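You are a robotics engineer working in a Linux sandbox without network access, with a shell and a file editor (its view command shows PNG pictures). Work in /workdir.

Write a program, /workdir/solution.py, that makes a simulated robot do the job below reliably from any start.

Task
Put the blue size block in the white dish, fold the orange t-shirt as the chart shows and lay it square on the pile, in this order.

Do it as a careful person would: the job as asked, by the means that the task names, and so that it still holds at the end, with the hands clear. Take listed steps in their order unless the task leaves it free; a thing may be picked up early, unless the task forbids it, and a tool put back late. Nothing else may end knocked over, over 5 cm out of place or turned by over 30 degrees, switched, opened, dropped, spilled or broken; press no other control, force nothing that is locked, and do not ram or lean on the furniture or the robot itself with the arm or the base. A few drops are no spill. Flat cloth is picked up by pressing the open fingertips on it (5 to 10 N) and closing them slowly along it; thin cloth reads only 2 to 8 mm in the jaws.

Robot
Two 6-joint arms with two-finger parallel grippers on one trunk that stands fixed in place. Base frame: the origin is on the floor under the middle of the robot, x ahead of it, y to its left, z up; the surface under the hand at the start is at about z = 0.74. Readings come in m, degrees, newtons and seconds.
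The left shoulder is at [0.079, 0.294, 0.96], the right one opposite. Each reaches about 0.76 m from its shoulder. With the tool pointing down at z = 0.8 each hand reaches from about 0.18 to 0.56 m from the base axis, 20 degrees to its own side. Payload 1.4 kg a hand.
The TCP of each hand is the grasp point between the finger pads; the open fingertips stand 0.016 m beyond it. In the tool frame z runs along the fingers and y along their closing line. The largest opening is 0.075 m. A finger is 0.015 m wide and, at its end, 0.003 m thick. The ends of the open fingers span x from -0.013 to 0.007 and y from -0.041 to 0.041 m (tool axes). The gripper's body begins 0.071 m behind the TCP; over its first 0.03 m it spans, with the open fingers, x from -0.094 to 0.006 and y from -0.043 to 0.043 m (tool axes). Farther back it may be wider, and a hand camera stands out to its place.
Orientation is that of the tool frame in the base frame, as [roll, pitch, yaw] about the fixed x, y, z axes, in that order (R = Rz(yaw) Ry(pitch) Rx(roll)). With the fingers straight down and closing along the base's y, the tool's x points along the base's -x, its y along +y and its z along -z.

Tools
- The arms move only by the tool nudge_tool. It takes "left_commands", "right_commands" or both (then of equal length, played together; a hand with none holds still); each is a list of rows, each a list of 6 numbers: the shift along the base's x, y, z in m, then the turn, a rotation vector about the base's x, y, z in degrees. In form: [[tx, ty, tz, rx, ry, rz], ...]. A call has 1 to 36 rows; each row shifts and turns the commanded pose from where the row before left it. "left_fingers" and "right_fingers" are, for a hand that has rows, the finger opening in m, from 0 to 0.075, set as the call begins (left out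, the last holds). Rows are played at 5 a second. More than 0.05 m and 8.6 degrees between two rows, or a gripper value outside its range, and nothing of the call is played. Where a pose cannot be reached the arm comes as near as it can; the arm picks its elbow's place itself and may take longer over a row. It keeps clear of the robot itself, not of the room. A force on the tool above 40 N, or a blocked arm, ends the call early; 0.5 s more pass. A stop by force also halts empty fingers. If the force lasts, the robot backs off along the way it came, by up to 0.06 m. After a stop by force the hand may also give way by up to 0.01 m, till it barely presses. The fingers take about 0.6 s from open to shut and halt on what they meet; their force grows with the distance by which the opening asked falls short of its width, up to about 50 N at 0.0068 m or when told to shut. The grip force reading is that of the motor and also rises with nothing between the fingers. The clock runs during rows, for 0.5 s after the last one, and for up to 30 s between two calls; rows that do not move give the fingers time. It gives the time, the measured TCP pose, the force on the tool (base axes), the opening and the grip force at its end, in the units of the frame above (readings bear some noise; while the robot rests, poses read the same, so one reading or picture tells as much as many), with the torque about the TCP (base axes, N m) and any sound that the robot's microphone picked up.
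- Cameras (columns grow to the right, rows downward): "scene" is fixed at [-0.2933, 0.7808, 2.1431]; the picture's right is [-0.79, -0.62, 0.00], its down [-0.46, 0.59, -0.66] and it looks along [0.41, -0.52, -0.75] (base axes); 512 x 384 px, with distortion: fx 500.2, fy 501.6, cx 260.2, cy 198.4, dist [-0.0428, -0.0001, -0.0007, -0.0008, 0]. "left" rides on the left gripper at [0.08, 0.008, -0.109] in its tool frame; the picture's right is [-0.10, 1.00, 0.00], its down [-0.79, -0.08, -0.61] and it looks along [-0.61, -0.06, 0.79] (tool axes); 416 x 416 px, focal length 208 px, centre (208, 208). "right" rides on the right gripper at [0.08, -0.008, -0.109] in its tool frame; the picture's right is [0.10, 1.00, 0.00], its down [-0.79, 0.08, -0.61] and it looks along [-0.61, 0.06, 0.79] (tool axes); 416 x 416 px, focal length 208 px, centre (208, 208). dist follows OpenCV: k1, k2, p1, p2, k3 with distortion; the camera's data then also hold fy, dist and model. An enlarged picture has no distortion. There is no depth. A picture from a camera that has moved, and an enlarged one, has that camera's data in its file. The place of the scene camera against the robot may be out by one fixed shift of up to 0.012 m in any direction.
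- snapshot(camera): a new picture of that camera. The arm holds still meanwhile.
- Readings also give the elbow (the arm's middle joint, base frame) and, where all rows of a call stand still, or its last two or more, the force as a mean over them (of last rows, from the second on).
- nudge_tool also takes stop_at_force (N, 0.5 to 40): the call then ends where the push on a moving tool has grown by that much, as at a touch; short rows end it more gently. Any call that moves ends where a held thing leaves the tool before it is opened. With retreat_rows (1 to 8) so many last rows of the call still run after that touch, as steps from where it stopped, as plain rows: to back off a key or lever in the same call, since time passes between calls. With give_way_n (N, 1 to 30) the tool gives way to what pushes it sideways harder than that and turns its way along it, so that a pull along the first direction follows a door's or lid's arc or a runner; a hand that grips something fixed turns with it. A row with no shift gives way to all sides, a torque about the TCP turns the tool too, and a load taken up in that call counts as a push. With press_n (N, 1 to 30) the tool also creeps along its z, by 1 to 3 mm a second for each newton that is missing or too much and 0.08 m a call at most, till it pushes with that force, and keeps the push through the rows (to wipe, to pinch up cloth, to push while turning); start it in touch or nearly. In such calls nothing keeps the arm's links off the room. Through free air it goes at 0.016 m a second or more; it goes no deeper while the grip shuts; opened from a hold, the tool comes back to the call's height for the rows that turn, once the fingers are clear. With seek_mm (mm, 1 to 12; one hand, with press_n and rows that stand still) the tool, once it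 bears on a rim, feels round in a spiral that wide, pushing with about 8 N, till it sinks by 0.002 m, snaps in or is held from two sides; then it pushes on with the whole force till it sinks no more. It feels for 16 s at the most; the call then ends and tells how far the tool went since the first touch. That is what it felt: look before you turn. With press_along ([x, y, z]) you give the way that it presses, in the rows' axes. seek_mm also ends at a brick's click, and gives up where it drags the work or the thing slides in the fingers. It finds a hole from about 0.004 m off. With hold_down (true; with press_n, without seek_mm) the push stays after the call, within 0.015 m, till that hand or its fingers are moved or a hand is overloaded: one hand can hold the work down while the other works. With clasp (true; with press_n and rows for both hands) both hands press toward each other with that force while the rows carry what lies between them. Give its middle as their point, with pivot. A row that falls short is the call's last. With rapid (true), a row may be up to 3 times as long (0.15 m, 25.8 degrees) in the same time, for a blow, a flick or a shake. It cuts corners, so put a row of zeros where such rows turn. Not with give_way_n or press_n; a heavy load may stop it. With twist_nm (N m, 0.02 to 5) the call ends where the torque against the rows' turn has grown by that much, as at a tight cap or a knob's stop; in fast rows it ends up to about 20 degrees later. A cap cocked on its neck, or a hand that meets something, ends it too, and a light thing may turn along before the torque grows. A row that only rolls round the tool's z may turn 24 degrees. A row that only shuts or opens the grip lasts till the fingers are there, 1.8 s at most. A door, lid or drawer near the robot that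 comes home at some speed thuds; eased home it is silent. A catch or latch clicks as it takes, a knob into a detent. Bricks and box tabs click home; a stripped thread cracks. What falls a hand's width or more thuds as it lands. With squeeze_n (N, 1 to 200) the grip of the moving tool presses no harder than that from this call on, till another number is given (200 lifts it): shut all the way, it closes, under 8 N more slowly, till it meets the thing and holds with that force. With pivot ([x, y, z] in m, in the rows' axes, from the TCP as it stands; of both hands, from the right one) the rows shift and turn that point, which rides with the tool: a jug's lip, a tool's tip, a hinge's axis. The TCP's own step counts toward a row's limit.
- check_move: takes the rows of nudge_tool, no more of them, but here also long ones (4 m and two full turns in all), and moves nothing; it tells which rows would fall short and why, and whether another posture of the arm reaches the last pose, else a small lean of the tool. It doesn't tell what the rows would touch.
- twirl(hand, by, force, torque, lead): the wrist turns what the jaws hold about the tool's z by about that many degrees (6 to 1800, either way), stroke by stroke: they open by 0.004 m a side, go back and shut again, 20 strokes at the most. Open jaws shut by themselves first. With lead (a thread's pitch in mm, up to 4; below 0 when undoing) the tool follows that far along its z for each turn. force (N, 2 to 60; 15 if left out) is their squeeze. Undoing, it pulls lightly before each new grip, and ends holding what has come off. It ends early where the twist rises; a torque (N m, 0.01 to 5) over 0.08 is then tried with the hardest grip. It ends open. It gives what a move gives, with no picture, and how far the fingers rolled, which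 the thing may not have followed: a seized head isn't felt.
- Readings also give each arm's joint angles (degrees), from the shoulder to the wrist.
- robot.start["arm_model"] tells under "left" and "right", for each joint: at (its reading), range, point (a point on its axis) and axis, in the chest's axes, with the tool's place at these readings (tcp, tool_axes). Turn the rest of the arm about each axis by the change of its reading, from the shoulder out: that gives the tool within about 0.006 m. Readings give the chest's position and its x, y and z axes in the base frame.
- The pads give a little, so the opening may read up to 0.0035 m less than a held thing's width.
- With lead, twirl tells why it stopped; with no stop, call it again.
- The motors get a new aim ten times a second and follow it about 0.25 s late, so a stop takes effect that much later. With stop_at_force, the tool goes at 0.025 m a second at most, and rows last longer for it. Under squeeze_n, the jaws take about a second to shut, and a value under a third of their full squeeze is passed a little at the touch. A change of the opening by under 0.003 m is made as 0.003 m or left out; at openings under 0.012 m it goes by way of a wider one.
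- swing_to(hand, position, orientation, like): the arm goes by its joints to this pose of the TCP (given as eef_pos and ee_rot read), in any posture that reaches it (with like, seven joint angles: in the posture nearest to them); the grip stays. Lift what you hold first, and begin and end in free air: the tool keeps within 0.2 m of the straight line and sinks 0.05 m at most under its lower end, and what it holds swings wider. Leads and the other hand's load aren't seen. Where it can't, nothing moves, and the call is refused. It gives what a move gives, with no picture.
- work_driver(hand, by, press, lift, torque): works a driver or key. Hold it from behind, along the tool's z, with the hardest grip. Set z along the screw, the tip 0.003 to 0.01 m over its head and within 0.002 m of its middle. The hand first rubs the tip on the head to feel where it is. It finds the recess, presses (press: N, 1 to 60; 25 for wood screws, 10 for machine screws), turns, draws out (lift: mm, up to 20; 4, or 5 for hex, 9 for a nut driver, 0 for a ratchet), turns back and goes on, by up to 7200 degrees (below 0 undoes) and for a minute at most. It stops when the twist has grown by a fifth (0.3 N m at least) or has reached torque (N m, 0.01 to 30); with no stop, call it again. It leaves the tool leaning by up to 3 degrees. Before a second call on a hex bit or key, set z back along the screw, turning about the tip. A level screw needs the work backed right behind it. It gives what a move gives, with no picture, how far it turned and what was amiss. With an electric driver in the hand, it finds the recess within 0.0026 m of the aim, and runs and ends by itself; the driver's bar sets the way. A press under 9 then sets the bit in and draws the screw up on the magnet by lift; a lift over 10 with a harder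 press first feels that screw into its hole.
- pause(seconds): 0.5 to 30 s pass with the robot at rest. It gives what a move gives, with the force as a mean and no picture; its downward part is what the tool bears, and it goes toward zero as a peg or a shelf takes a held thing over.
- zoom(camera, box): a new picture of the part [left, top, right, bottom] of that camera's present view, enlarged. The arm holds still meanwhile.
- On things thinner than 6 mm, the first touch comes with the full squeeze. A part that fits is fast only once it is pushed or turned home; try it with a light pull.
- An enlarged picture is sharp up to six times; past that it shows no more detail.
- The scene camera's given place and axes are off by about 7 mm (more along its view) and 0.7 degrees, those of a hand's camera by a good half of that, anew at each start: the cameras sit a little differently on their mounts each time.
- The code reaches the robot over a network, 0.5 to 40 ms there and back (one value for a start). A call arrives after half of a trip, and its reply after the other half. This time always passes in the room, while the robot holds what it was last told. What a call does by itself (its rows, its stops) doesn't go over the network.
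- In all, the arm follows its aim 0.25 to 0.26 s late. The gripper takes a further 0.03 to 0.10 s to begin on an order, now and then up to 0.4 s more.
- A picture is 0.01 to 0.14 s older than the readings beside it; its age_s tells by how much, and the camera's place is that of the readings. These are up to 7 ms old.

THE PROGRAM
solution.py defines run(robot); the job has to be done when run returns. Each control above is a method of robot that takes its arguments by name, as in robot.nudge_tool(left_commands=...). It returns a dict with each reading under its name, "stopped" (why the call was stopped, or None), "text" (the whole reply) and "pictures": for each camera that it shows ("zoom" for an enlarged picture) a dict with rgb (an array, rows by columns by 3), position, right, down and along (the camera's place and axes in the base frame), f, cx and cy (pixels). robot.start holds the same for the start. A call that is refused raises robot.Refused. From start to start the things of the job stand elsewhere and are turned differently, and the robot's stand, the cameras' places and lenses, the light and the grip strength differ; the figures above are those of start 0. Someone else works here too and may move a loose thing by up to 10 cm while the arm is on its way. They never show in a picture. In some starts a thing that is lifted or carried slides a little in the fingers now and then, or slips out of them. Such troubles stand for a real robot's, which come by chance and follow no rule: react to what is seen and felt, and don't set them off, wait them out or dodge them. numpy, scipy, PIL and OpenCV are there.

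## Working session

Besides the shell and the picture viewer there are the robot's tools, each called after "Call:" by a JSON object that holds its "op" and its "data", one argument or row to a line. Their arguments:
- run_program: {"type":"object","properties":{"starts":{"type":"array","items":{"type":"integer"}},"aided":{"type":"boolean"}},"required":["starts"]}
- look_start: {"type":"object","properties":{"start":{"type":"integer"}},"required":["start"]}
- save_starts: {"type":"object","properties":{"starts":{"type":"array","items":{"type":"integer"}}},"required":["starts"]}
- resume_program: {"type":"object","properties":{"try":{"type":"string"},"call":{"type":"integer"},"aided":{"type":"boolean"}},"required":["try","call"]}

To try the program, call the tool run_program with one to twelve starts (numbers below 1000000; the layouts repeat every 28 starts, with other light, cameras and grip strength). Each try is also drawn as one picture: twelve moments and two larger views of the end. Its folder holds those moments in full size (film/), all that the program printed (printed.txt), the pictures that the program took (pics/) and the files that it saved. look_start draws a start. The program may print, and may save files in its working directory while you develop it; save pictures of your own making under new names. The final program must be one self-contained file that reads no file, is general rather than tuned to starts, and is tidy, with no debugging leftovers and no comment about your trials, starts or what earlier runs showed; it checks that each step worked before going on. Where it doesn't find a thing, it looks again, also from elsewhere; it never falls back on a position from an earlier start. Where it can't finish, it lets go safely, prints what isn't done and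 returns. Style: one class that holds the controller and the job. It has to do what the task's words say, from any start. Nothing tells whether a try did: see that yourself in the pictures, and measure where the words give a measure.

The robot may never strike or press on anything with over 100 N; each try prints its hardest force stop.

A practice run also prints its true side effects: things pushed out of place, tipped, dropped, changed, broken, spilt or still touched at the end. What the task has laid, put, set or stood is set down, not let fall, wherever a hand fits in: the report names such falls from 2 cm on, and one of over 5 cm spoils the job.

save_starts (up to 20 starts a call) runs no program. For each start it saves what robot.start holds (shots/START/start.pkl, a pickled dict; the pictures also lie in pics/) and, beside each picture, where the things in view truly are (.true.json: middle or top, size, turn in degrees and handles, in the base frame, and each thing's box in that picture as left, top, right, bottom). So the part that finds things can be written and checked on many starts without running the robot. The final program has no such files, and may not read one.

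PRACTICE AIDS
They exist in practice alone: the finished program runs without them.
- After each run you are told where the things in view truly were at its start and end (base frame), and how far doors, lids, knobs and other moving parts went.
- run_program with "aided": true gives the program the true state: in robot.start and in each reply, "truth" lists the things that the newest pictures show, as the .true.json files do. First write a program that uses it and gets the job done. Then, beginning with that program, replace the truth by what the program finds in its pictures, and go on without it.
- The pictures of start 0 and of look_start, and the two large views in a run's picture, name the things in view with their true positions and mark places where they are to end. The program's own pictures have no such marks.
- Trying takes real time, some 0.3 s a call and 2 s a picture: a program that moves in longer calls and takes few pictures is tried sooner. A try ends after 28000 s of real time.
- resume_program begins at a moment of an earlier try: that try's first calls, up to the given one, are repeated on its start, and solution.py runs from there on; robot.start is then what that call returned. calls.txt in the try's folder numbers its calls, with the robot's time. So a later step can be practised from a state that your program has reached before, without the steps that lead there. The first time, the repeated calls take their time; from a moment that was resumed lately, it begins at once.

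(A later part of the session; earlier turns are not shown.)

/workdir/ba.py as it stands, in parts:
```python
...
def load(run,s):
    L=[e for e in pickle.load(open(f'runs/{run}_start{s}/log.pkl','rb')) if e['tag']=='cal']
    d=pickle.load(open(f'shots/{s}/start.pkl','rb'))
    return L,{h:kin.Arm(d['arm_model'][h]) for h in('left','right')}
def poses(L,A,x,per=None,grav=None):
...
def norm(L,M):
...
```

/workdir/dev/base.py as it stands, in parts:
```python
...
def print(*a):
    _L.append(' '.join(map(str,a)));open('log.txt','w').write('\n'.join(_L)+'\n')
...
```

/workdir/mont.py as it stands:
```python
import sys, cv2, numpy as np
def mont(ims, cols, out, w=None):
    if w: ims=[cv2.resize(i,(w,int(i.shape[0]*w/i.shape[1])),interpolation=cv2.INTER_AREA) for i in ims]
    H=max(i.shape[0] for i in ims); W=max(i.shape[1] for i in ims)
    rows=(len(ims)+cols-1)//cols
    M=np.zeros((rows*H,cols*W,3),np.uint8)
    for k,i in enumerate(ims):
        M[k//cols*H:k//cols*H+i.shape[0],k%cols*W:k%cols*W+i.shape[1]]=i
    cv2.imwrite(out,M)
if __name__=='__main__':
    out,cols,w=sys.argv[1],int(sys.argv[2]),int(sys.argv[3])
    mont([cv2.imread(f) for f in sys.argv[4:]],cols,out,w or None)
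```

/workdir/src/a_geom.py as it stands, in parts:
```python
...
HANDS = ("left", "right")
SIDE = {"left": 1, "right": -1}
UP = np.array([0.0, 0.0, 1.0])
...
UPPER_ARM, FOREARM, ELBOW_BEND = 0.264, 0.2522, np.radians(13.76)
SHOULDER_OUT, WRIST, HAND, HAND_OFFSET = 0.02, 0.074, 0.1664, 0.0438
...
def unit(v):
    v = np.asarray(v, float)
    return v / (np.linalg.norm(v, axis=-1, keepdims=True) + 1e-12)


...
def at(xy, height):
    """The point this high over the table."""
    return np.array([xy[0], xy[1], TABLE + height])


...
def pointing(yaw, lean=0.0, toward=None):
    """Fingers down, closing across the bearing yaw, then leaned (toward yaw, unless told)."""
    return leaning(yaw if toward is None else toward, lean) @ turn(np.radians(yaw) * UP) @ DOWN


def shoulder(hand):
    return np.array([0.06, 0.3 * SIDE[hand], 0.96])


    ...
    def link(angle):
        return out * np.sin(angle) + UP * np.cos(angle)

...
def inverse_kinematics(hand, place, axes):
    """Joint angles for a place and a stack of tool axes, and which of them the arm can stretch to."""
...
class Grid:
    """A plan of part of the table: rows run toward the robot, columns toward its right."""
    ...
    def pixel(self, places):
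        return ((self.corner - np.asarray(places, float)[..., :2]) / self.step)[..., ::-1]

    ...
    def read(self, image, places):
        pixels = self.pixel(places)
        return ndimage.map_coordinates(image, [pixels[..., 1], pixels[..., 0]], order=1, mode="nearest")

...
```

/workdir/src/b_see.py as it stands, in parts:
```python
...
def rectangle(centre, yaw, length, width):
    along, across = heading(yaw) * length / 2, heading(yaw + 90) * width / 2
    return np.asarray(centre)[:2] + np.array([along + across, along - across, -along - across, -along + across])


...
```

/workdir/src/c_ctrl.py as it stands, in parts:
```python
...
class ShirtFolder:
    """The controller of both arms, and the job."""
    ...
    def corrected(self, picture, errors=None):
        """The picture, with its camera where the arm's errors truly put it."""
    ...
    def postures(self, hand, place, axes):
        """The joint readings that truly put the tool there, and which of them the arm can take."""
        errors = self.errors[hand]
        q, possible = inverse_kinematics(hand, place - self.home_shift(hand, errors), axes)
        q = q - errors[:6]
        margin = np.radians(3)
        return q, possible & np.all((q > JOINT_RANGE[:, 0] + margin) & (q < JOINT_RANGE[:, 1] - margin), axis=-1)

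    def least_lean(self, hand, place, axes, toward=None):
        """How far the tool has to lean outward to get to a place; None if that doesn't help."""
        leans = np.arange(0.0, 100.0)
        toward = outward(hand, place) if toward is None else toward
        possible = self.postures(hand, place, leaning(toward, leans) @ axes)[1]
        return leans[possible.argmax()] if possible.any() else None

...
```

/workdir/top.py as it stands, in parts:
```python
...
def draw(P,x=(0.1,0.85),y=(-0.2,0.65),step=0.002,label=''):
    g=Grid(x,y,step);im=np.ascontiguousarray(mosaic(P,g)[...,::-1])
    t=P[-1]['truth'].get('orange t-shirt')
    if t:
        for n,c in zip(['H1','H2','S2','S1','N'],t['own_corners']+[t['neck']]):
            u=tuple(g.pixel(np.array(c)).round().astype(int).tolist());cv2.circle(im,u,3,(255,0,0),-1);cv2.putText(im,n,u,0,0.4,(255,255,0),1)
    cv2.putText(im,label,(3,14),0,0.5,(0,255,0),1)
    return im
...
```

```bash
cd /workdir; cat > /tmp/c0.py <<'E'
import pickle,glob,re,collections
D=[]
for f in sorted(glob.glob('runs/012_start*/coll.pkl')): D+=pickle.load(open(f,'rb'))
print(len(D))
seen=collections.Counter()
for A,B,R,t in D:
    k=re.sub(r'[-\d\.]+','N',t)
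    if seen[k]==0 and len(seen)<14: print(t.replace('\n',' // ')[:700]);print()
    seen[k]+=1
print(len(seen),seen.most_common(1)[0][1])
E
python3 /tmp/c0.py; cat emb.py top.py raw.py fake.py
```

```text
780
left hand would fall short: row 2 (row 2: the arm would meet the other arm; short by 0.021 m and 0.0 degrees; another posture of the arm reaches the last pose) // right hand would fall short: row 2 (row 2: the arm would meet the other arm; short by 0.012 m and 0.0 degrees; another posture of the arm reaches the last pose)

every row is in reach

right hand would fall short: row 1, 2 (row 1: the arm would meet the robot's body; short by 0.053 m and 7.0 degrees; another posture of the arm reaches the last pose)

left hand would fall short: row 1, 2 (row 1: the arm would meet the robot's body; short by 0.052 m and 10.0 degrees; no clear posture reaches the last pose from here; it does with the tool turned by [-12.0, -6.0, -7.0] degrees about the base axes) // right hand would fall short: row 1, 2 (row 1: the arm would meet the robot's body; short by 0.051 m and 18.0 degrees; no clear posture reaches the last pose from here; it does with the tool turned by [-12.0, 6.0, -6.0] degrees about the base axes)

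left hand would fall short: row 2 (row 2: the arm would meet the other arm; short by 0.083 m and 0.0 degrees; another posture of the arm reaches the last pose) // right hand would fall short: row 1, 2 (row 1: the arm would meet the robot's body; short by 0.005 m and 2.0 degrees; another posture of the arm reaches the last pose)

left hand would fall short: row 1, 2 (row 1: the arm would meet the other arm; short by 0.006 m and 2.0 degrees; another posture of the arm reaches the last pose) // right hand would fall short: row 2 (row 2: the arm would meet the other arm; short by 0.103 m and 0.0 degrees; another posture of the arm reaches the last pose)

left hand would fall short: row 2 (row 2: the arm would meet the other arm; short by 0.129 m and 0.0 degrees; another posture of the arm reaches the last pose) // right hand would fall short: row 1, 2 (row 1: the arm would meet the other arm; short by 0.006 m and 1.0 degrees; another posture of the arm reaches the last pose)

right hand would fall short: row 2 (row 2: the arm would meet the robot's body; short by 0.083 m and 0.0 degrees; no clear posture reaches the last pose from here; it does with the tool turned by [-13.0, 5.0, 4.0] degrees about the base axes)

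right hand would fall short: row 1, 2 (row 1: the arm would meet the robot's body; short by 0.1 m and 38.0 degrees; no clear posture reaches the last pose from here; it does with the tool turned by [-12.0, 9.0, -1.0] degrees about the base axes)

left hand would fall short: row 2 (row 2: the arm would meet the robot's body; short by 0.054 m and 0.0 degrees; no clear posture reaches the last pose from here; it does with the tool turned by [-5.0, 28.0, -10.0] degrees about the base axes) // right hand would fall short: row 1, 2 (row 1: the arm would meet the robot's body; short by 0.155 m and 56.0 degrees; no clear posture reaches the last pose from here)

left hand would fall short: row 2 (row 2: the arm would meet the other arm; short by 0.007 m and 0.0 degrees; another posture of the arm reaches the last pose)

left hand would fall short: row 1, 2 (row 1: the arm would meet the robot's body; short by 0.006 m and 1.0 degrees; no clear posture reaches the last pose from here; it does with the tool turned by [-8.0, 9.0, -9.0] degrees about the base axes)

left hand would fall short: row 2 (row 2: the arm would meet the other arm; short by 0.025 m and 0.0 degrees; no clear posture reaches the last pose from here; it does with the tool turned by [-10.0, 8.0, -8.0] degrees about the base axes) // right hand would fall short: row 1, 2 (row 1: the arm would meet the robot's body; short by 0.091 m and 16.0 degrees; another posture of the arm reaches the last pose)

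right hand would fall short: row 2 (row 2: the arm would meet the other arm; short by 0.01 m and 0.0 degrees; another posture of the arm reaches the last pose)

26 300
"""emb.py run:call ... : embed saved states into solution.py for resume_program"""
import sys,pickle,base64
L=[]
for a in sys.argv[1:]:
    r,c=a.split(':');L.append(pickle.load(open(f'/workdir/runs/{r}/states.pkl','rb'))[int(c)])
s=open('/workdir/solution.py').read().replace("STATES=b''","STATES="+repr(base64.b64encode(pickle.dumps(L))))
open('/workdir/solution.py','w').write(s)
import sys,pickle,glob,numpy as np,cv2
exec(open('/workdir/src/a_geom.py').read())
from mont import mont
def mosaic(P,grid,h=0.004):
    acc=np.zeros(grid.shape+(3,));best=np.zeros(grid.shape)
    for p in P:
        if p['hand']=='scene': continue
        free=grid.warp(p,cv2.erode(free_view(p['hand']),np.ones((5,5),np.uint8),borderValue=0)*255,h)>250
        d=np.linalg.norm(np.concatenate([grid.places,np.full(grid.shape+(1,),TABLE)],-1)-p['position'],axis=-1)
        w=free*(p['position'][2]-TABLE)/d**3
        im=grid.warp(p,p['rgb'],h);m=w>best;acc[m]=im[m];best[m]=w[m]
    return acc.astype(np.uint8)
def draw(P,x=(0.1,0.85),y=(-0.2,0.65),step=0.002,label=''):
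    g=Grid(x,y,step);im=np.ascontiguousarray(mosaic(P,g)[...,::-1])
    t=P[-1]['truth'].get('orange t-shirt')
    if t:
        for n,c in zip(['H1','H2','S2','S1','N'],t['own_corners']+[t['neck']]):
            u=tuple(g.pixel(np.array(c)).round().astype(int).tolist());cv2.circle(im,u,3,(255,0,0),-1);cv2.putText(im,n,u,0,0.4,(255,255,0),1)
    cv2.putText(im,label,(3,14),0,0.5,(0,255,0),1)
    return im
if __name__=='__main__':
    out,run,tag=sys.argv[1:4];cols=int(sys.argv[4]) if len(sys.argv)>4 else 4
    step=float(sys.argv[5]) if len(sys.argv)>5 else 0.002
    ims=[]
    for d in sorted(glob.glob(f'runs/{run}_start*') if 'start' not in run else glob.glob(f'runs/{run}')):
        A=pickle.load(open(d+'/pics.pkl','rb'))
        for tg in tag.split(','):
            P=[p for p in A if p['tag']==tg]
            if P: ims.append(draw(P,step=step,label=d.split('/')[-1]+' '+tg))
    mont(ims,cols,out)
import sys,pickle,glob,cv2,numpy as np
from mont import mont
out,run,tags,hands=sys.argv[1:5];cols=int(sys.argv[5]);w=int(sys.argv[6])
ims=[]
for r in run.split(','):
  for d in sorted(glob.glob(f'runs/{r}' if 'start' in r else f'runs/{r}_*')):
    for p in pickle.load(open(d+'/pics.pkl','rb')):
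        if (tags=='*' or p['tag'] in tags.split(',')) and p['hand'] in hands.split(','):
            im=np.ascontiguousarray(p['rgb'][...,::-1]);cv2.putText(im,f"{d[5:]} {p['tag']} #{p['call']}",(3,14),0,0.5,(0,255,0),1);ims.append(im)
mont(ims,cols,out,w or None)
"""dry run of solution.py against a kinematic dummy"""
import pickle,sys,numpy as np,json,os
from scipy.spatial.transform import Rotation as Rot
sys.path.insert(0,'/workdir');import solution as S
class F:
    class Refused(Exception): pass
    def __init__(s,st):
        s.start=pickle.load(open(f'/workdir/shots/{st}/start.pkl','rb'));s.t=0
        s.start['truth']=[t for c in('scene','left','right') for t in json.load(open(f'/workdir/shots/{st}/pics/000_{c}.true.json'))['things']]
        s.r=dict(s.start);s.P={h:(np.array(s.r[h+'_eef_pos']),Rot.from_euler('xyz',s.r[h+'_ee_rot'],degrees=True)) for h in S.HANDS}
    def nudge_tool(s,**k):
        s.r=dict(s.r)
        for h in S.HANDS:
            p,R=s.P[h];rows=k.get(h+'_commands',[]);assert len(rows)<=36
            for r in rows:
                m=3 if k.get('rapid') else 1
                assert np.linalg.norm(r[:3])<=0.05*m and np.linalg.norm(r[3:])<=8.6*m,r
                p=p+r[:3];R=Rot.from_rotvec(r[3:],degrees=True)*R
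            s.P[h]=p,R;s.r[h+'_eef_pos']=p.tolist();s.r[h+'_ee_rot']=R.as_euler('xyz',degrees=True).tolist()
            q=np.degrees(S.inverse_kinematics(h,p,R.as_matrix())[0]);s.r[h+'_joint angles']=[q[0],q[1],0,*q[2:]]
            if h+'_fingers' in k: s.r[h+'_finger_gap']=max(k[h+'_fingers'],0.003)
            n=len(rows) or locals().get('n',0)
        s.t+=n*.2+.5;s.r['time']=s.t;return s.r
    def snapshot(s,camera): return s.r
if __name__=='__main__':
    os.chdir('/tmp');S.ShirtFolder.calibrate=lambda s,p:True
    S.run(F(int(sys.argv[1])));print(open('/tmp/log.txt').read())
```

```bash
cd /workdir; cat > fitcoll.py <<'E'
import pickle,glob,re,numpy as np
exec(open('src/a_geom.py').read())
D=[]
for f in sorted(glob.glob('runs/012_start*/coll.pkl')): D+=pickle.load(open(f,'rb'))
def chain(hand,p,R):
    q=inverse_kinematics(hand,p,R)[0];side=SIDE[hand]
    out=np.array([np.cos(q[0]),-side*np.sin(q[0]),0]);link=lambda a:out*np.sin(a)+UP*np.cos(a)
    sh=shoulder(hand)+SHOULDER_OUT*out;el=sh+UPPER_ARM*link(q[1]);w1=el+FOREARM*link(q[1]+q[2]-ELBOW_BEND);w2=w1+WRIST*link(q[1:4].sum())
    return np.array([sh,el,w1,w2])
pairs=[];body=[]
for A,B,R,t in D:
    if 'row 1' in t or 'refused' in t: continue
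    P=dict(B);why={}
    for h in HANDS:
        m=re.search(h+r" hand would fall short: row 2 \(row 2: (.*?); short by ([\d\.]+) m and ([\d\.]+)",t)
        if m: P[h]=B[h]+unit(A[h]-B[h])*float(m.group(2));why[h]=m.group(1)
    if len(A)==2:
        if any('other' in w for w in why.values()): pairs.append((P,R,1))
        else: pairs.append((P,R,0))
    for h in A:
        if 'body' in why.get(h,''): body.append((h,P[h],R[h],1))
        else: body.append((h,P[h],R[h],0))
print(len(pairs),sum(p[2] for p in pairs),len(body),sum(b[3] for b in body))
pickle.dump((pairs,body),open('/tmp/pb.pkl','wb'))
Pp={h:np.array([p[0][h] for p in pairs]) for h in HANDS};Rr={h:np.array([p[1][h] for p in pairs]) for h in HANDS}
Ch={h:np.array([chain(h,p[0][h],p[1][h]) for p in pairs]) for h in HANDS};hit=np.array([p[2] for p in pairs])>0
S0=np.array([[-0.003,0.03,0.0,0.02],[-0.003,-0.03,0.0,0.02],[-0.01,0.035,-0.04,0.025],[-0.01,-0.035,-0.04,0.025],[-0.03,0.05,-0.085,0.035],[-0.03,-0.05,-0.085,0.035],[-0.07,0,-0.085,0.04],
 [-0.044,0,-0.13,0.045],[-0.044,0,-0.17,0.045],[0.08,0.008,-0.109,0.035],[0.03,0,-0.10,0.03]])
def spheres(h,P,R,C,S,ra):
    T=S[:,:3]*[1,SIDE[h],1];c=P[:,None]+np.einsum('nij,kj->nki',R,T)
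    w=[C[:,2]+f*(C[:,3]-C[:,2]) for f in(0,0.5)]+[C[:,2]+f*(C[:,1]-C[:,2]) for f in(0.15,0.3,0.45,0.6,0.8,1)]
    return np.concatenate([c,np.stack(w,1)],1),np.r_[S[:,3],ra[0],ra[0],[ra[1]]*6]
def gap(x):
    S=x[:-2].reshape(-1,4);a,r=spheres('left',Pp['left'],Rr['left'],Ch['left'],S,x[-2:]);b,_=spheres('right',Pp['right'],Rr['right'],Ch['right'],S,x[-2:])
    d=np.linalg.norm(a[:,:,None]-b[:,None],axis=-1)-r[:,None]-r[None];return d.reshape(len(d),-1).min(1),d
x0=np.r_[S0.ravel(),0.045,0.04]
def res(x):
    g=gap(x)[0];return np.r_[np.where(hit,g,np.minimum(g,0))/0.005,(x-x0)/0.015]
g=gap(x0)[0];print('init',np.percentile(g[hit],[1,5,25,50,75,95,99]).round(3))
x=least_squares(res,x0,loss='soft_l1').x
g,d=gap(x);print('fit',np.percentile(g[hit],[0,1,5,25,50,75,95,99,100]).round(3),np.percentile(g[~hit],[0,1,5,25]).round(3))
print(x[:-2].reshape(-1,4).round(3),x[-2:].round(3))
k=d.reshape(len(d),-1).argmin(1)[hit];n=d.shape[1];print(np.bincount(np.r_[k//n,k%n]))
pickle.dump(x,open('/tmp/x.pkl','wb'))
E
python3 fitcoll.py
```

```text
440 322 1090 109
init [-0.063 -0.057 -0.047 -0.035 -0.019  0.013  0.035]
fit [-0.033 -0.024 -0.015 -0.003  0.001  0.007  0.019  0.035  0.046] [-0.106 -0.103 -0.082 -0.008]
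[[-0.031  0.031  0.002  0.011]
 [-0.007 -0.036 -0.004  0.009]
 [ 0.017  0.044 -0.05   0.009]
 [ 0.011 -0.056 -0.049  0.013]
 [-0.013  0.099 -0.093  0.014]
 [-0.03  -0.105 -0.085 -0.043]
 [-0.181  0.01  -0.114 -0.042]
 [-0.039 -0.01  -0.136  0.018]
 [-0.054 -0.004 -0.19   0.061]
 [ 0.088  0.012 -0.114  0.014]
 [ 0.03  -0.006 -0.112  0.011]] [0.026 0.048]
[ 47  52  12  25  16   0  23   8 417  20  10   0   0   3   7   2   1   1]
```

```bash
cd /workdir; cut -c1-200 runs/011_start2/log.txt | head -70; python3 top.py v/a.png 011_start2 flat,one,strip 3 0.002
```

```text
#58 t91.7 rt2 flat | l [0.312 0.166 1.053] e[2 2 3] gap75.1 g0 | r [ 0.251 -0.277  1.   ] e[0 3 0] gap74.8 g0 
#61 t93.4 rt5 flat | l [0.5   0.207 1.043] e[0 1 4] gap75.1 g0 | r [ 0.251 -0.277  1.   ] e[0 3 0] gap74.8 g0 
#63 t95.0 rt7 flat | l [0.401 0.346 1.05 ] e[1 0 0] gap75.1 g0 | r [ 0.251 -0.277  1.   ] e[0 3 0] gap74.8 g0 
    flat truth [[0.608, -0.019, 0.755], [0.367, -0.058, 0.752], [0.26, 0.296, 0.736], [0.715, 0.362, 0.755], [0.51, 0.42, 0.742]] 0.89
frame [ 0.531 -0.043] 94.26056676898557
side -1 {'right': array([0.159, 0.026]), 'left': array([0.197, 0.387])} {'right': array([ 0.371, -0.029]), 'left': array([0.306, 0.328])}
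#66 t99.8 rt21 near | l [0.307 0.328 0.758] e[1 1 8] gap35.1 g1 | r [ 0.371 -0.026  0.758] e[1 2 8] gap34.8 g0 
#67 t105.4 rt71 near | l [0.309 0.33  0.758] e[3 2 7] gap2.9 g14 | r [ 0.373 -0.025  0.758] e[3 3 8] gap2.6 g53 
#68 t108.2 rt93 near | l [0.493 0.342 0.771] e[-2  1  2] gap2.9 g13 | r [ 0.481 -0.02   0.77 ] e[-2  1  0] gap2.6 g53 
#69 t110.5 rt109 near | l [0.526 0.343 0.858] e[ 1 -1 -2] gap40.0 g0 | r [ 0.513 -0.016  0.859] e[-1  2 -2] gap39.7 g0 
#70 t114.3 rt114 one | l [0.311 0.165 1.05 ] e[0 1 0] gap74.8 g0 | r [ 0.25  -0.278  0.999] e[-1  2 -1] gap74.5 g0 
#73 t116.0 rt117 one | l [0.499 0.205 1.041] e[-1  0  1] gap74.8 g0 | r [ 0.25  -0.278  0.999] e[-1  2 -1] gap74.5 g0 
#75 t117.5 rt119 one | l [0.403 0.348 1.05 ] e[2 2 0] gap74.8 g0 | r [ 0.25  -0.278  0.999] e[-1  2 -1] gap74.5 g0 
    one truth [[0.604, -0.019, 0.754], [0.517, -0.047, 0.755], [0.457, 0.329, 0.749], [0.71, 0.365, 0.755], [0.504, 0.42, 0.742]] 0.66
too far left [0.714 0.348] 4.260566768985569 44.0
side 1 {'right': array([0.101, 0.013]), 'left': array([0.212, 0.377])} {'right': array([ 0.631, -0.023]), 'left': array([0.714, 0.348])}
#78 t121.9 rt129 far | l [0.716 0.35  0.757] e[2 1 7] gap34.8 g0 | r [ 0.632 -0.022  0.758] e[2 1 9] gap34.5 g0 
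#79 t123.2 rt150 far | l [0.717 0.349 0.758] e[2 1 7] gap2.3 g53 | r [ 0.634 -0.02   0.76 ] e[3 3 8] gap2.9 g53 
#80 t126.0 rt166 far | l [0.498 0.332 0.773] e[3 0 3] gap2.3 g53 | r [ 0.631 -0.022  0.766] e[-2  1 -4] gap2.9 g53 
#81 t127.9 rt179 far | l [0.464 0.329 0.858] e[-2 -1 -3] gap40.3 g0 | r [ 0.602 -0.025  0.856] e[-1  0 -3] gap40.0 g0 
#82 t130.7 rt184 strip | l [0.311 0.104 1.048] e[ 0  0 -2] gap75.1 g0 | r [ 0.251 -0.279  1.   ] e[ 1  1 -1] gap75.1 g0 
#85 t132.3 rt187 strip | l [0.497 0.144 1.042] e[-3 -2  2] gap75.1 g0 | r [ 0.251 -0.279  0.999] e[ 1  1 -1] gap75.1 g0 
#87 t133.9 rt189 strip | l [0.402 0.283 1.049] e[ 2 -2 -1] gap75.1 g0 | r [ 0.251 -0.279  0.999] e[ 1  1 -1] gap75.1 g0 
    strip truth [[0.601, -0.028, 0.753], [0.525, -0.05, 0.755], [0.445, 0.323, 0.749], [0.473, 0.332, 0.766], [0.486, 0.418, 0.742]] 0.53
band [ 0.547 -0.048] 96.15865650202838 0.20738674788439582 0.4784298198385237
too far left [ 0.632 -0.021] -68.84134349797162 57.0
#90 t137.2 rt193 hem | l [0.6   0.023 0.856] e[0 0 0] gap44.9 g0 | r [ 0.429 -0.073  0.846] e[0 0 0] gap44.9 g0 stopped in row 12 (left hand): the arm was blocked (arm near the other arm); the command
#91 t138.2 rt194 hem | l [0.6   0.021 0.863] e[ 0 -3  7] gap0.0 g40 | r [ 0.429 -0.074  0.846] e[ 0 -2  0] gap0.0 g37 
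#92 t139.0 rt195 hem | l [0.617 0.012 0.848] e[-17  51 -92] gap0.0 g40 | r [ 0.444 -0.05   0.838] e[ -14    8 -102] gap0.0 g36  left hand out of reach, approached as far as the arm can: row 1 (row 1: 
    halfup truth [[0.601, -0.028, 0.753], [0.525, -0.05, 0.755], [0.445, 0.323, 0.749], [0.473, 0.332, 0.766], [0.486, 0.418, 0.742]] 0.53
collar at 0.09883655357202474 truth [-0.01  0.47]
#96 t142.2 rt199 half | l [0.576 0.334 0.794] e[-12 -57  16] gap0.0 g41 | r [0.406 0.283 0.783] e[  0 -75  -5] gap0.0 g36  left hand out of reach, approached as far as the arm can: row 12 (row 12: the
#97 t144.0 rt200 half | l [0.575 0.335 0.884] e[-13 -56  14] gap40.0 g0 | r [0.416 0.3   0.861] e[  3 -75  -9] gap40.0 g0 
#98 t145.2 rt202 packet | l [0.557 0.321 0.888] e[ 247  214 -161] gap75.1 g0 | r [0.407 0.277 0.865] e[ 161  554 -131] gap75.1 g0  right hand out of reach, approached as far as the arm can: row 3 (row
#101 t146.0 rt204 packet | l [0.558 0.321 0.891] e[  60  173 -149] gap75.1 g0 | r [0.408 0.277 0.863] e[ 161  554 -133] gap75.1 g0  left hand out of reach, approached as far as the arm can: row 1 (row
#103 t146.8 rt206 packet | l [0.544 0.334 0.887] e[ 146   46 -162] gap75.1 g0 | r [0.408 0.277 0.863] e[ 161  554 -133] gap75.1 g0  left hand out of reach, approached as far as the arm can: row 1 (row
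    packet truth [[0.601, -0.028, 0.753], [0.525, -0.05, 0.755], [0.445, 0.323, 0.749], [0.473, 0.332, 0.766], [0.486, 0.418, 0.742]] 0.53
band [0.535 0.011] 94.56569357948244 0.20893324520870843 0.3976994623222804
```

View /workdir/v/a.png

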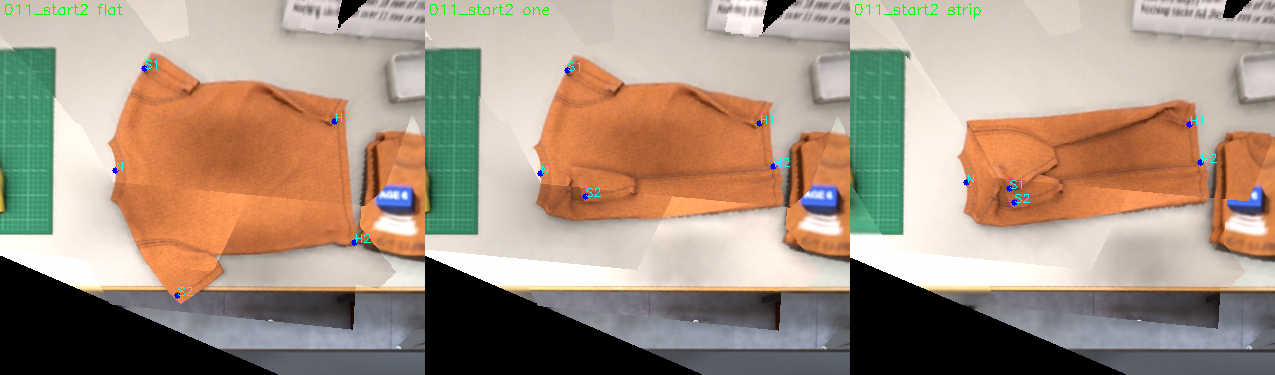

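```bash
cd /workdir
cat > /tmp/t.py <<'E'
import json,numpy as np
exec(open('/workdir/src/a_geom.py').read());exec(open('/workdir/src/b_see.py').read())
names=set()
for st in range(20):
    T={}
    for c in('scene','left','right'):
        for t in json.load(open(f'/workdir/shots/{st}/pics/000_{c}.true.json'))['things']:
            p=t.get('centre') or t.get('top');n=t['name']
            if n=='folded orange t-shirt': n='pile'
            T[n]=t;names.add(n)
    s=f'{st:2d} '
    for n in sorted(T):
        t=T[n];p=t.get('centre') or t.get('top')
        if n=='pile': s+=f"pile({p[0]:.2f},{p[1]:.2f},{t['yaw']+90:.0f}) ye {rectangle(p,t['yaw'],0.215,0.244)[:,1].max():.2f} "
        elif 'block' in n: pass
        else: s+=f"{n[:9]}({p[0]:.2f},{p[1]:.2f}) "
    print(s)
print(names);print(T)
E
python3 /tmp/t.py
```

```text
 0 folding c(0.74,-0.09) orange t-(0.40,0.20) pile(0.33,-0.04,5) ye 0.08 white dis(0.57,-0.21) 
 1 orange t-(0.42,0.23) pile(0.33,-0.14,14) ye -0.00 white dis(0.55,-0.18) 
 2 orange t-(0.59,0.20) pile(0.46,-0.18,-10) ye -0.05 white dis(0.69,-0.18) 
 3 orange t-(0.35,0.19) pile(0.37,-0.10,12) ye 0.03 white dis(0.59,-0.16) 
 4 folding c(0.73,-0.22) orange t-(0.36,0.08) pile(0.34,-0.24,11) ye -0.11 white dis(0.56,-0.22) 
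 5 orange t-(0.31,0.17) pile(0.32,-0.15,-6) ye -0.03 white dis(0.54,-0.17) 
 6 orange t-(0.48,0.19) pile(0.40,-0.12,-5) ye -0.00 white dis(0.62,-0.21) 
 7 orange t-(0.42,0.06) pile(0.39,-0.19,-2) ye -0.08 white dis(0.62,-0.34) 
 8 orange t-(0.48,0.17) pile(0.36,-0.23,-13) ye -0.09 white dis(0.60,-0.11) 
 9 orange t-(0.51,0.14) pile(0.41,-0.23,-1) ye -0.12 white dis(0.63,-0.21) 
10 orange t-(0.44,0.18) pile(0.38,-0.23,-16) ye -0.09 white dis(0.60,-0.19) 
11 orange t-(0.44,0.14) pile(0.38,-0.18,29) ye -0.03 white dis(0.61,-0.23) 
12 folding c(0.73,-0.11) orange t-(0.33,0.16) pile(0.32,-0.17,-5) ye -0.06 white dis(0.53,-0.24) 
13 orange t-(0.40,0.06) pile(0.32,-0.16,7) ye -0.04 white dis(0.55,-0.32) 
14 orange t-(0.34,0.17) pile(0.36,-0.17,10) ye -0.04 white dis(0.60,-0.14) 
15 orange t-(0.35,0.11) pile(0.39,-0.20,10) ye -0.07 white dis(0.60,-0.28) 
16 orange t-(0.44,0.19) pile(0.37,-0.17,5) ye -0.06 white dis(0.58,-0.15) 
17 orange t-(0.35,0.18) pile(0.38,-0.23,-18) ye -0.09 white dis(0.59,-0.24) 
18 orange t-(0.53,0.28) pile(0.47,-0.06,-19) ye 0.08 white dis(0.70,-0.20) 
19 orange t-(0.49,0.22) pile(0.41,-0.22,11) ye -0.09 white dis(0.64,-0.22) 
{'blue size block', 'folding chart', 'orange t-shirt', 'white dish', 'pile'}
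{'blue size block': {'name': 'blue size block', 'centre': [0.368, -0.236, 0.791], 'size': [0.06, 0.034, 0.02], 'yaw': -72.0, 'tilt': 0, 'foot_top_z': [0.781, 0.801], 'box': [125, 146, 173, 177]}, 'white dish': {'name': 'white dish', 'centre': [0.637, -0.224, 0.751], 'size': [0.12, 0.085, 0.022], 'yaw': -103.0, 'tilt': 0, 'foot_top_z': [0.74, 0.762], 'box': [151, 239, 189, 274]}, 'orange t-shirt': {'name': 'orange t-shirt', 'centre': [0.492, 0.221, 0.762], 'corners': [[0.38, 0.174, 0.755], [0.509, 0.109, 0.747], [0.625, 0.241, 0.742], [0.419, 0.358, 0.744]], 'top_z': 0.807, 'own_corners': [[0.445, 0.229, 0.746], [0.465, 0.232, 0.741], [0.519, 0.146, 0.741], [0.432, 0.357, 0.743]], 'lies_open': 0.21, 'neck': [0.576, 0.252, 0.742], 'box': [314, 191, 416, 274]}, 'pile': {'name': 'folded orange t-shirt', 'centre': [0.413, -0.219, 0.75], 'size': [0.215, 0.244, 0.021], 'yaw': -79.0, 'tilt': 0, 'foot_top_z': [0.738, 0.762], 'box': [204, 103, 221, 219]}}
```

```bash
cd /workdir; ls runs; cat > /tmp/s.py <<'E'
import sys;sys.path.insert(0,'/workdir')
from top import *
ims=[]
for d in sys.argv[1:]:
    A=pickle.load(open(f'runs/{d}/pics.pkl','rb'));e=A[-1]['errors']
    exec(open('src/b_see.py').read());exec(open('src/c_ctrl.py').read())
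    o=ShirtFolder.__new__(ShirtFolder);o.errors=e
    P=[o.corrected(p) for p in A if p['tag']=='survey']
    im=draw(P,x=(0.05,0.95),y=(-0.5,0.85),step=0.003,label=d)
    g=Grid((0.05,0.95),(-0.5,0.85),0.003)
    for y in np.arange(-0.4,0.85,0.2):
        u=g.pixel([0.06,y]).astype(int);cv2.putText(im,f'|{y:.1f}',(int(u[0]),int(u[1])),0,0.35,(0,255,255),1)
    ims.append(im)
mont(ims,3,'v/a.png')
E
python3 /tmp/s.py $(ls runs | grep -E '^006')
```

```text
002_start0
003_start6
004_start10
004_start15
004_start16
004_start6
005_start10
005_start15
005_start16
005_start3
005_start4
005_start6
005_start8
005_start9
006_start0
006_start10
006_start15
006_start16
006_start2
006_start4
006_start6
006_start9
007_start4
008_start0
008_start16
008_start2
008_start6
009_start2
010_start0
011_start2
012_start0
012_start4
012_start6
```

View /workdir/v/a.png

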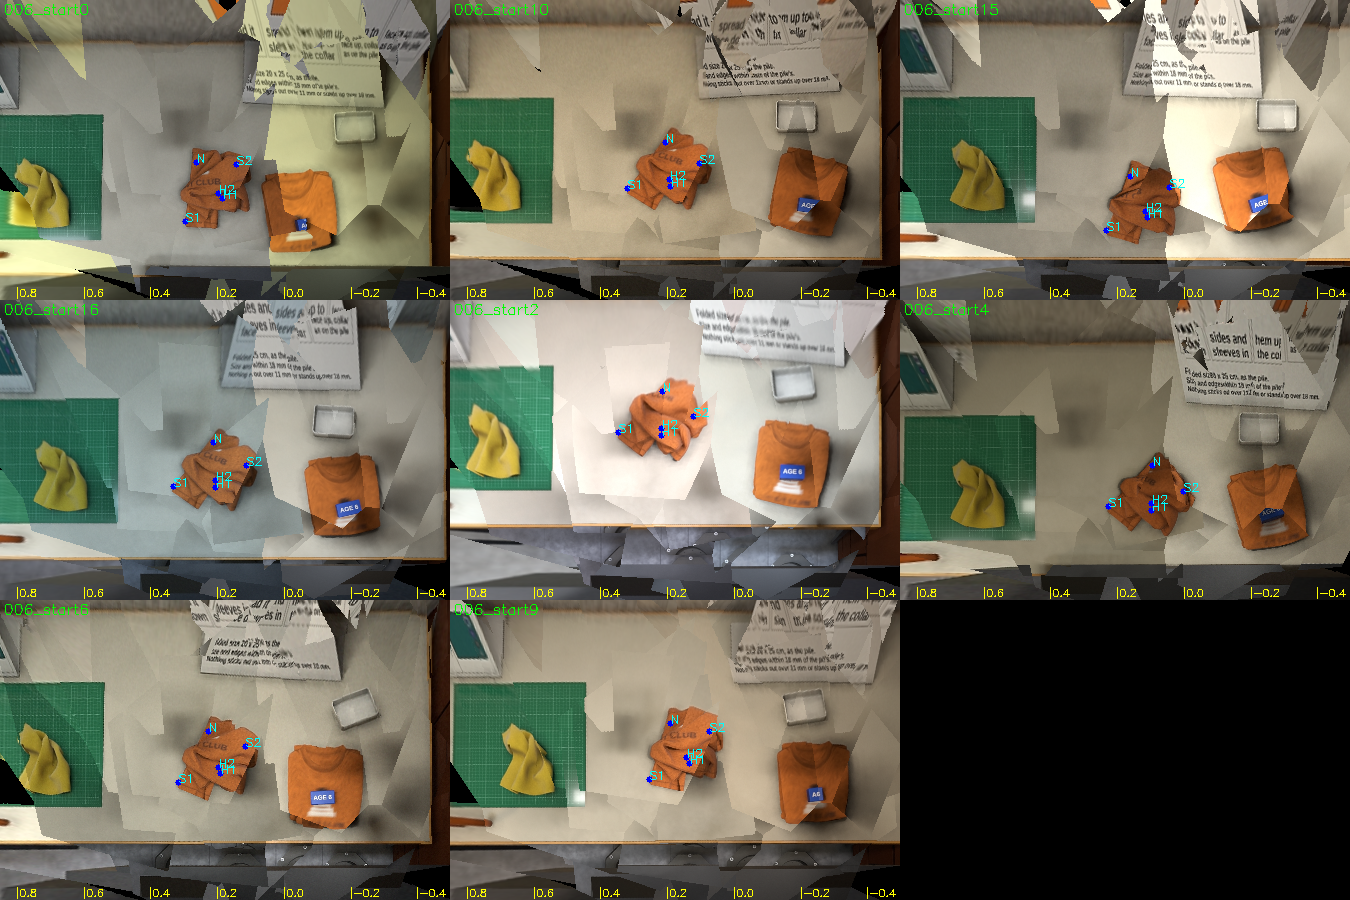

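```bash
cd /workdir; cat > cmodel.py <<'E'
import pickle,numpy as np
exec(open('/workdir/src/a_geom.py').read());exec(open('/workdir/src/b_see.py').read());exec(open('/workdir/src/c_ctrl.py').read())
S=np.array([[-0.003,0.03,0.0,0.012],[-0.003,-0.03,0.0,0.012],[0.0,0.045,-0.05,0.014],[0.0,-0.045,-0.05,0.014],[-0.015,0.075,-0.09,0.02],[-0.015,-0.075,-0.09,0.02],[-0.07,0,-0.085,0.025],
 [-0.044,0,-0.13,0.035],[-0.052,0,-0.188,0.06],[0.085,0.01,-0.112,0.02],[0.03,0,-0.11,0.015]])
def chain(hand,p,R):
    q=inverse_kinematics(hand,p,R)[0];side=SIDE[hand]
    out=np.array([np.cos(q[0]),-side*np.sin(q[0]),0]);link=lambda a:out*np.sin(a)+UP*np.cos(a)
    sh=shoulder(hand)+SHOULDER_OUT*out;el=sh+UPPER_ARM*link(q[1]);w1=el+FOREARM*link(q[1]+q[2]-ELBOW_BEND);w2=w1+WRIST*link(q[1:4].sum())
    return np.array([sh,el,w1,w2])
def balls(h,p,R):
    C=chain(h,p,R);c=p+(S[:,:3]*[1,SIDE[h],1])@R.T
    w=[C[2]+f*(C[3]-C[2]) for f in(0,0.5)]+[C[2]+f*(C[1]-C[2]) for f in(0.15,0.3,0.45,0.6,0.8,1)]
    return np.r_[c,w],np.r_[S[:,3],0.035,0.035,[0.045]*6]
def clearance(L,R):
    a,r=balls('left',*L);b,_=balls('right',*R);return (np.linalg.norm(a[:,None]-b[None],axis=-1)-r[:,None]-r[None]).min()
K=ShirtFolder.__new__(ShirtFolder);K.errors={h:np.zeros(12) for h in HANDS}
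def tool(h,xy,yaw,least=0,z=0.008):
    l=K.least_lean(h,at(xy,z),pointing(yaw),yaw)
    if l is None or l>44: return None,l
    l=max(l,least);R=pointing(yaw,l)
    return ((at(xy,z),R) if K.postures(h,at(xy,z),R)[1] else None),l
if __name__=='__main__':
    pairs,body=pickle.load(open('/tmp/pb.pkl','rb'))
    print(np.percentile([clearance((P['left'],R['left']),(P['right'],R['right'])) for P,R,k in pairs if k],[1,5,25,50,75,95,99]).round(3))
    for h,p,R,k in sorted([b for b in body if b[3]],key=lambda b:b[1][1]*SIDE[b[0]])[::3]:
        c,r=balls(h,p,R);i=(c[:13,0]-r[:13]).argmin();print(h[0],(p*[1,SIDE[h],1]).round(2),i,(c[i]*[1,SIDE[h],1]-[r[i],0,0]).round(2))
E
python3 cmodel.py
cat > /tmp/d.py <<'E'
exec(open('/workdir/cmodel.py').read().split("if __name__")[0])
for xc,y in((0.40,0.02),(0.40,0.14),(0.44,0.02),(0.44,0.14),(0.40,0.25)):
    print('xc',xc,'y',y,' right yaw ->',list(range(-30,121,30)))
    for yl in(-90,-60,-30,0,30):
        L,ll=tool('left',(xc+0.085,y),yl)
        if L is None: continue
        row=[]
        for yr in range(-30,121,30):
            R,lr=tool('right',(xc-0.085,y),yr);R2,_=tool('right',(xc-0.085,y),yr,20)
            row.append('     -    ' if R is None else f'{clearance(L,R)*1000:3.0f}/{clearance(L,R2)*1000 if R2 else 0:3.0f}({lr:2.0f})')
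        print(f' L{yl:4d}({ll:2.0f})',*row)
E
python3 /tmp/d.py
```

```text
[-0.036 -0.028 -0.018 -0.011  0.     0.019  0.029]
r [ 0.24 -0.24  0.77] 5 [ 0.13 -0.2   0.84]
r [ 0.3  -0.15  0.79] 9 [ 0.17 -0.07  0.83]
r [ 0.28 -0.1   0.79] 8 [ 0.15 -0.09  0.98]
r [ 0.23 -0.08  0.83] 8 [ 0.12 -0.1   1.02]
r [ 0.2  -0.07  0.86] 5 [ 0.11 -0.09  0.95]
l [ 0.25 -0.06  0.79] 5 [ 0.16 -0.03  0.88]
l [ 0.18 -0.03  0.87] 9 [0.05 0.03 0.93]
l [ 0.24 -0.02  0.8 ] 5 [0.14 0.05 0.85]
r [ 0.26 -0.01  0.79] 5 [0.16 0.06 0.86]
r [ 0.2  -0.    0.82] 9 [0.07 0.05 0.88]
r [0.24 0.   0.81] 5 [0.13 0.01 0.87]
r [0.2  0.02 0.77] 9 [ 0.1  -0.01  0.88]
r [0.3  0.04 0.79] 9 [0.16 0.06 0.86]
l [0.22 0.05 0.83] 5 [0.13 0.05 0.92]
r [0.23 0.07 0.78] 5 [0.15 0.06 0.88]
r [0.24 0.09 0.82] 5 [0.14 0.11 0.91]
r [0.23 0.13 0.84] 8 [0.12 0.06 1.02]
l [0.21 0.14 0.87] 5 [0.11 0.15 0.96]
r [0.2  0.14 0.8 ] 9 [0.08 0.14 0.9 ]
l [0.21 0.15 0.9 ] 8 [0.08 0.14 1.08]
l [0.18 0.19 0.83] 9 [0.08 0.22 0.94]
l [0.21 0.23 0.79] 9 [0.1  0.29 0.88]
l [0.16 0.24 0.96] 5 [0.07 0.27 1.05]
r [0.21 0.26 0.93] 8 [0.1 0.2 1.1]
l [0.21 0.27 0.84] 4 [0.13 0.33 0.93]
l [0.3  0.3  0.82] 9 [0.15 0.27 0.87]
l [0.23 0.31 0.79] 5 [0.13 0.33 0.88]
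l [0.16 0.32 0.95] 4 [0.08 0.37 1.04]
r [0.2  0.34 0.78] 9 [0.11 0.3  0.89]
l [0.24 0.36 0.87] 9 [0.12 0.3  0.95]
l [0.18 0.36 0.91] 4 [0.08 0.38 0.99]
l [0.16 0.37 0.91] 9 [0.1  0.43 1.03]
r [0.19 0.38 0.85] 9 [0.06 0.43 0.91]
l [0.16 0.46 0.84] 9 [0.04 0.43 0.94]
r [0.16 0.48 0.78] 9 [0.07 0.48 0.9 ]
r [0.28 0.51 0.76] 8 [0.13 0.49 0.93]
l [0.27 0.54 0.82] 9 [0.15 0.45 0.86]
xc 0.4 y 0.02  right yaw -> [-30, 0, 30, 60, 90, 120]
 L -90( 5)  -5/  5( 0) -24/ 10( 0) -32/ 13( 0) -36/ 13( 0) -23/-18( 0) -10/ -3( 0)
 L -60( 7)   2/ 12( 0) -14/ 17( 0) -23/ 21( 0) -28/ 12( 0) -15/  0( 0)  -2/ 14( 0)
 L -30( 7)   1/ 17( 0)  -6/ 23( 0) -17/ 25( 0) -22/ 27( 0) -10/ 25( 0)  -5/  0( 0)
 L   0( 7)  -0/  4( 0) -26/ -8( 0) -13/ -4( 0) -13/ 13( 0) -28/-11( 0)   4/-23( 0)
 L  30( 4) -13/ 11( 0)   0/ 16( 0)  -1/ 32( 0) -16/ -5( 0)   6/-12( 0)   6/ 22( 0)
xc 0.4 y 0.14  right yaw -> [-30, 0, 30, 60, 90, 120]
 L -90( 0) -12/  6( 0) -13/ 17( 4)  -9/ 25( 7)  -6/ 13( 7) -12/-20( 7)   9/  4( 4)
 L -60( 0)  -6/  3( 0) -14/ 16( 4)  -8/ 25( 7)  -3/ 16( 7)  -2/ 11( 7)   2/ 12( 4)
 L -30( 0)   1/  5( 0)  -7/ 21( 4)  -2/ 28( 7)  -4/ 29( 7)  -2/ 25( 7)   3/  6( 4)
 L   0( 0)   5/ 15( 0) -13/  5( 4)  -2/  9( 7)   6/ 26( 7) -16/ -4( 7)   8/-12( 4)
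 L  30( 0)  -4/ 17( 0)   4/ 20( 4)  19/ 35( 7)  -8/  5( 7)   6/ -7( 7)  15/ 24( 4)
xc 0.44 y 0.02  right yaw -> [-30, 0, 30, 60, 90, 120]
 L -90(20)  12/ 18( 0) -15/ 17( 0) -15/ 20( 0) -20/ 28( 0) -20/ -1( 0)   3/-17( 0)
 L -60(16)  -5/ 11( 0) -12/ 17( 0) -24/ 20( 0) -28/  9( 0) -21/-12( 0)  -5/ 14( 0)
 L -30(15) -11/ 10( 0) -14/ 15( 0) -26/ 18( 0) -29/ 19( 0) -23/ 16( 0) -14/  2( 0)
 L   0(16)   0/ -2( 0) -29/-15( 0) -26/-12( 0) -30/  4( 0) -23/ -8( 0)  -7/-19( 0)
 L  30(20) -27/  2( 0) -23/  7( 0) -35/  8( 0) -38/-25( 0) -31/ -2( 0) -15/ -0( 0)
xc 0.44 y 0.14  right yaw -> [-30, 0, 30, 60, 90, 120]
 L -90( 0)      -     -21/ -9(14) -19/ -2(13) -21/ -3(12) -18/-20(13) -21/-16(14)
 L -60( 1)      -     -23/-13(14) -21/ -9(13) -24/ -7(12) -23/ -9(13) -26/-14(14)
 L -30( 3)      -     -12/ -5(14) -12/ -2(13) -14/  0(12) -13/ -0(13) -15/ -5(14)
 L   0( 3)      -     -11/ -1(14)  -5/  3(13)  -7/  9(12) -17/ -8(13) -11/-17(14)
 L  30( 0)      -       6/ 10(14)   3/ 15(13)  -4/  5(12)  -1/ -7(13)   4/ 14(14)
xc 0.4 y 0.25  right yaw -> [-30, 0, 30, 60, 90, 120]
 L -90( 0)      -          -      47/ 47(35)  30/ 30(31) -10/-10(33)      -    
 L -60( 0)      -          -      70/ 70(35)  27/ 27(31)   1/  1(33)      -    
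 L -30( 0)      -          -      60/ 60(35)  55/ 55(31)  39/ 39(33)      -    
 L   0( 0)      -          -      33/ 33(35)  32/ 32(31)  15/ 15(33)      -    
 L  30( 0)      -          -      47/ 47(35)  21/ 21(31)  -7/ -7(33)      -    
```

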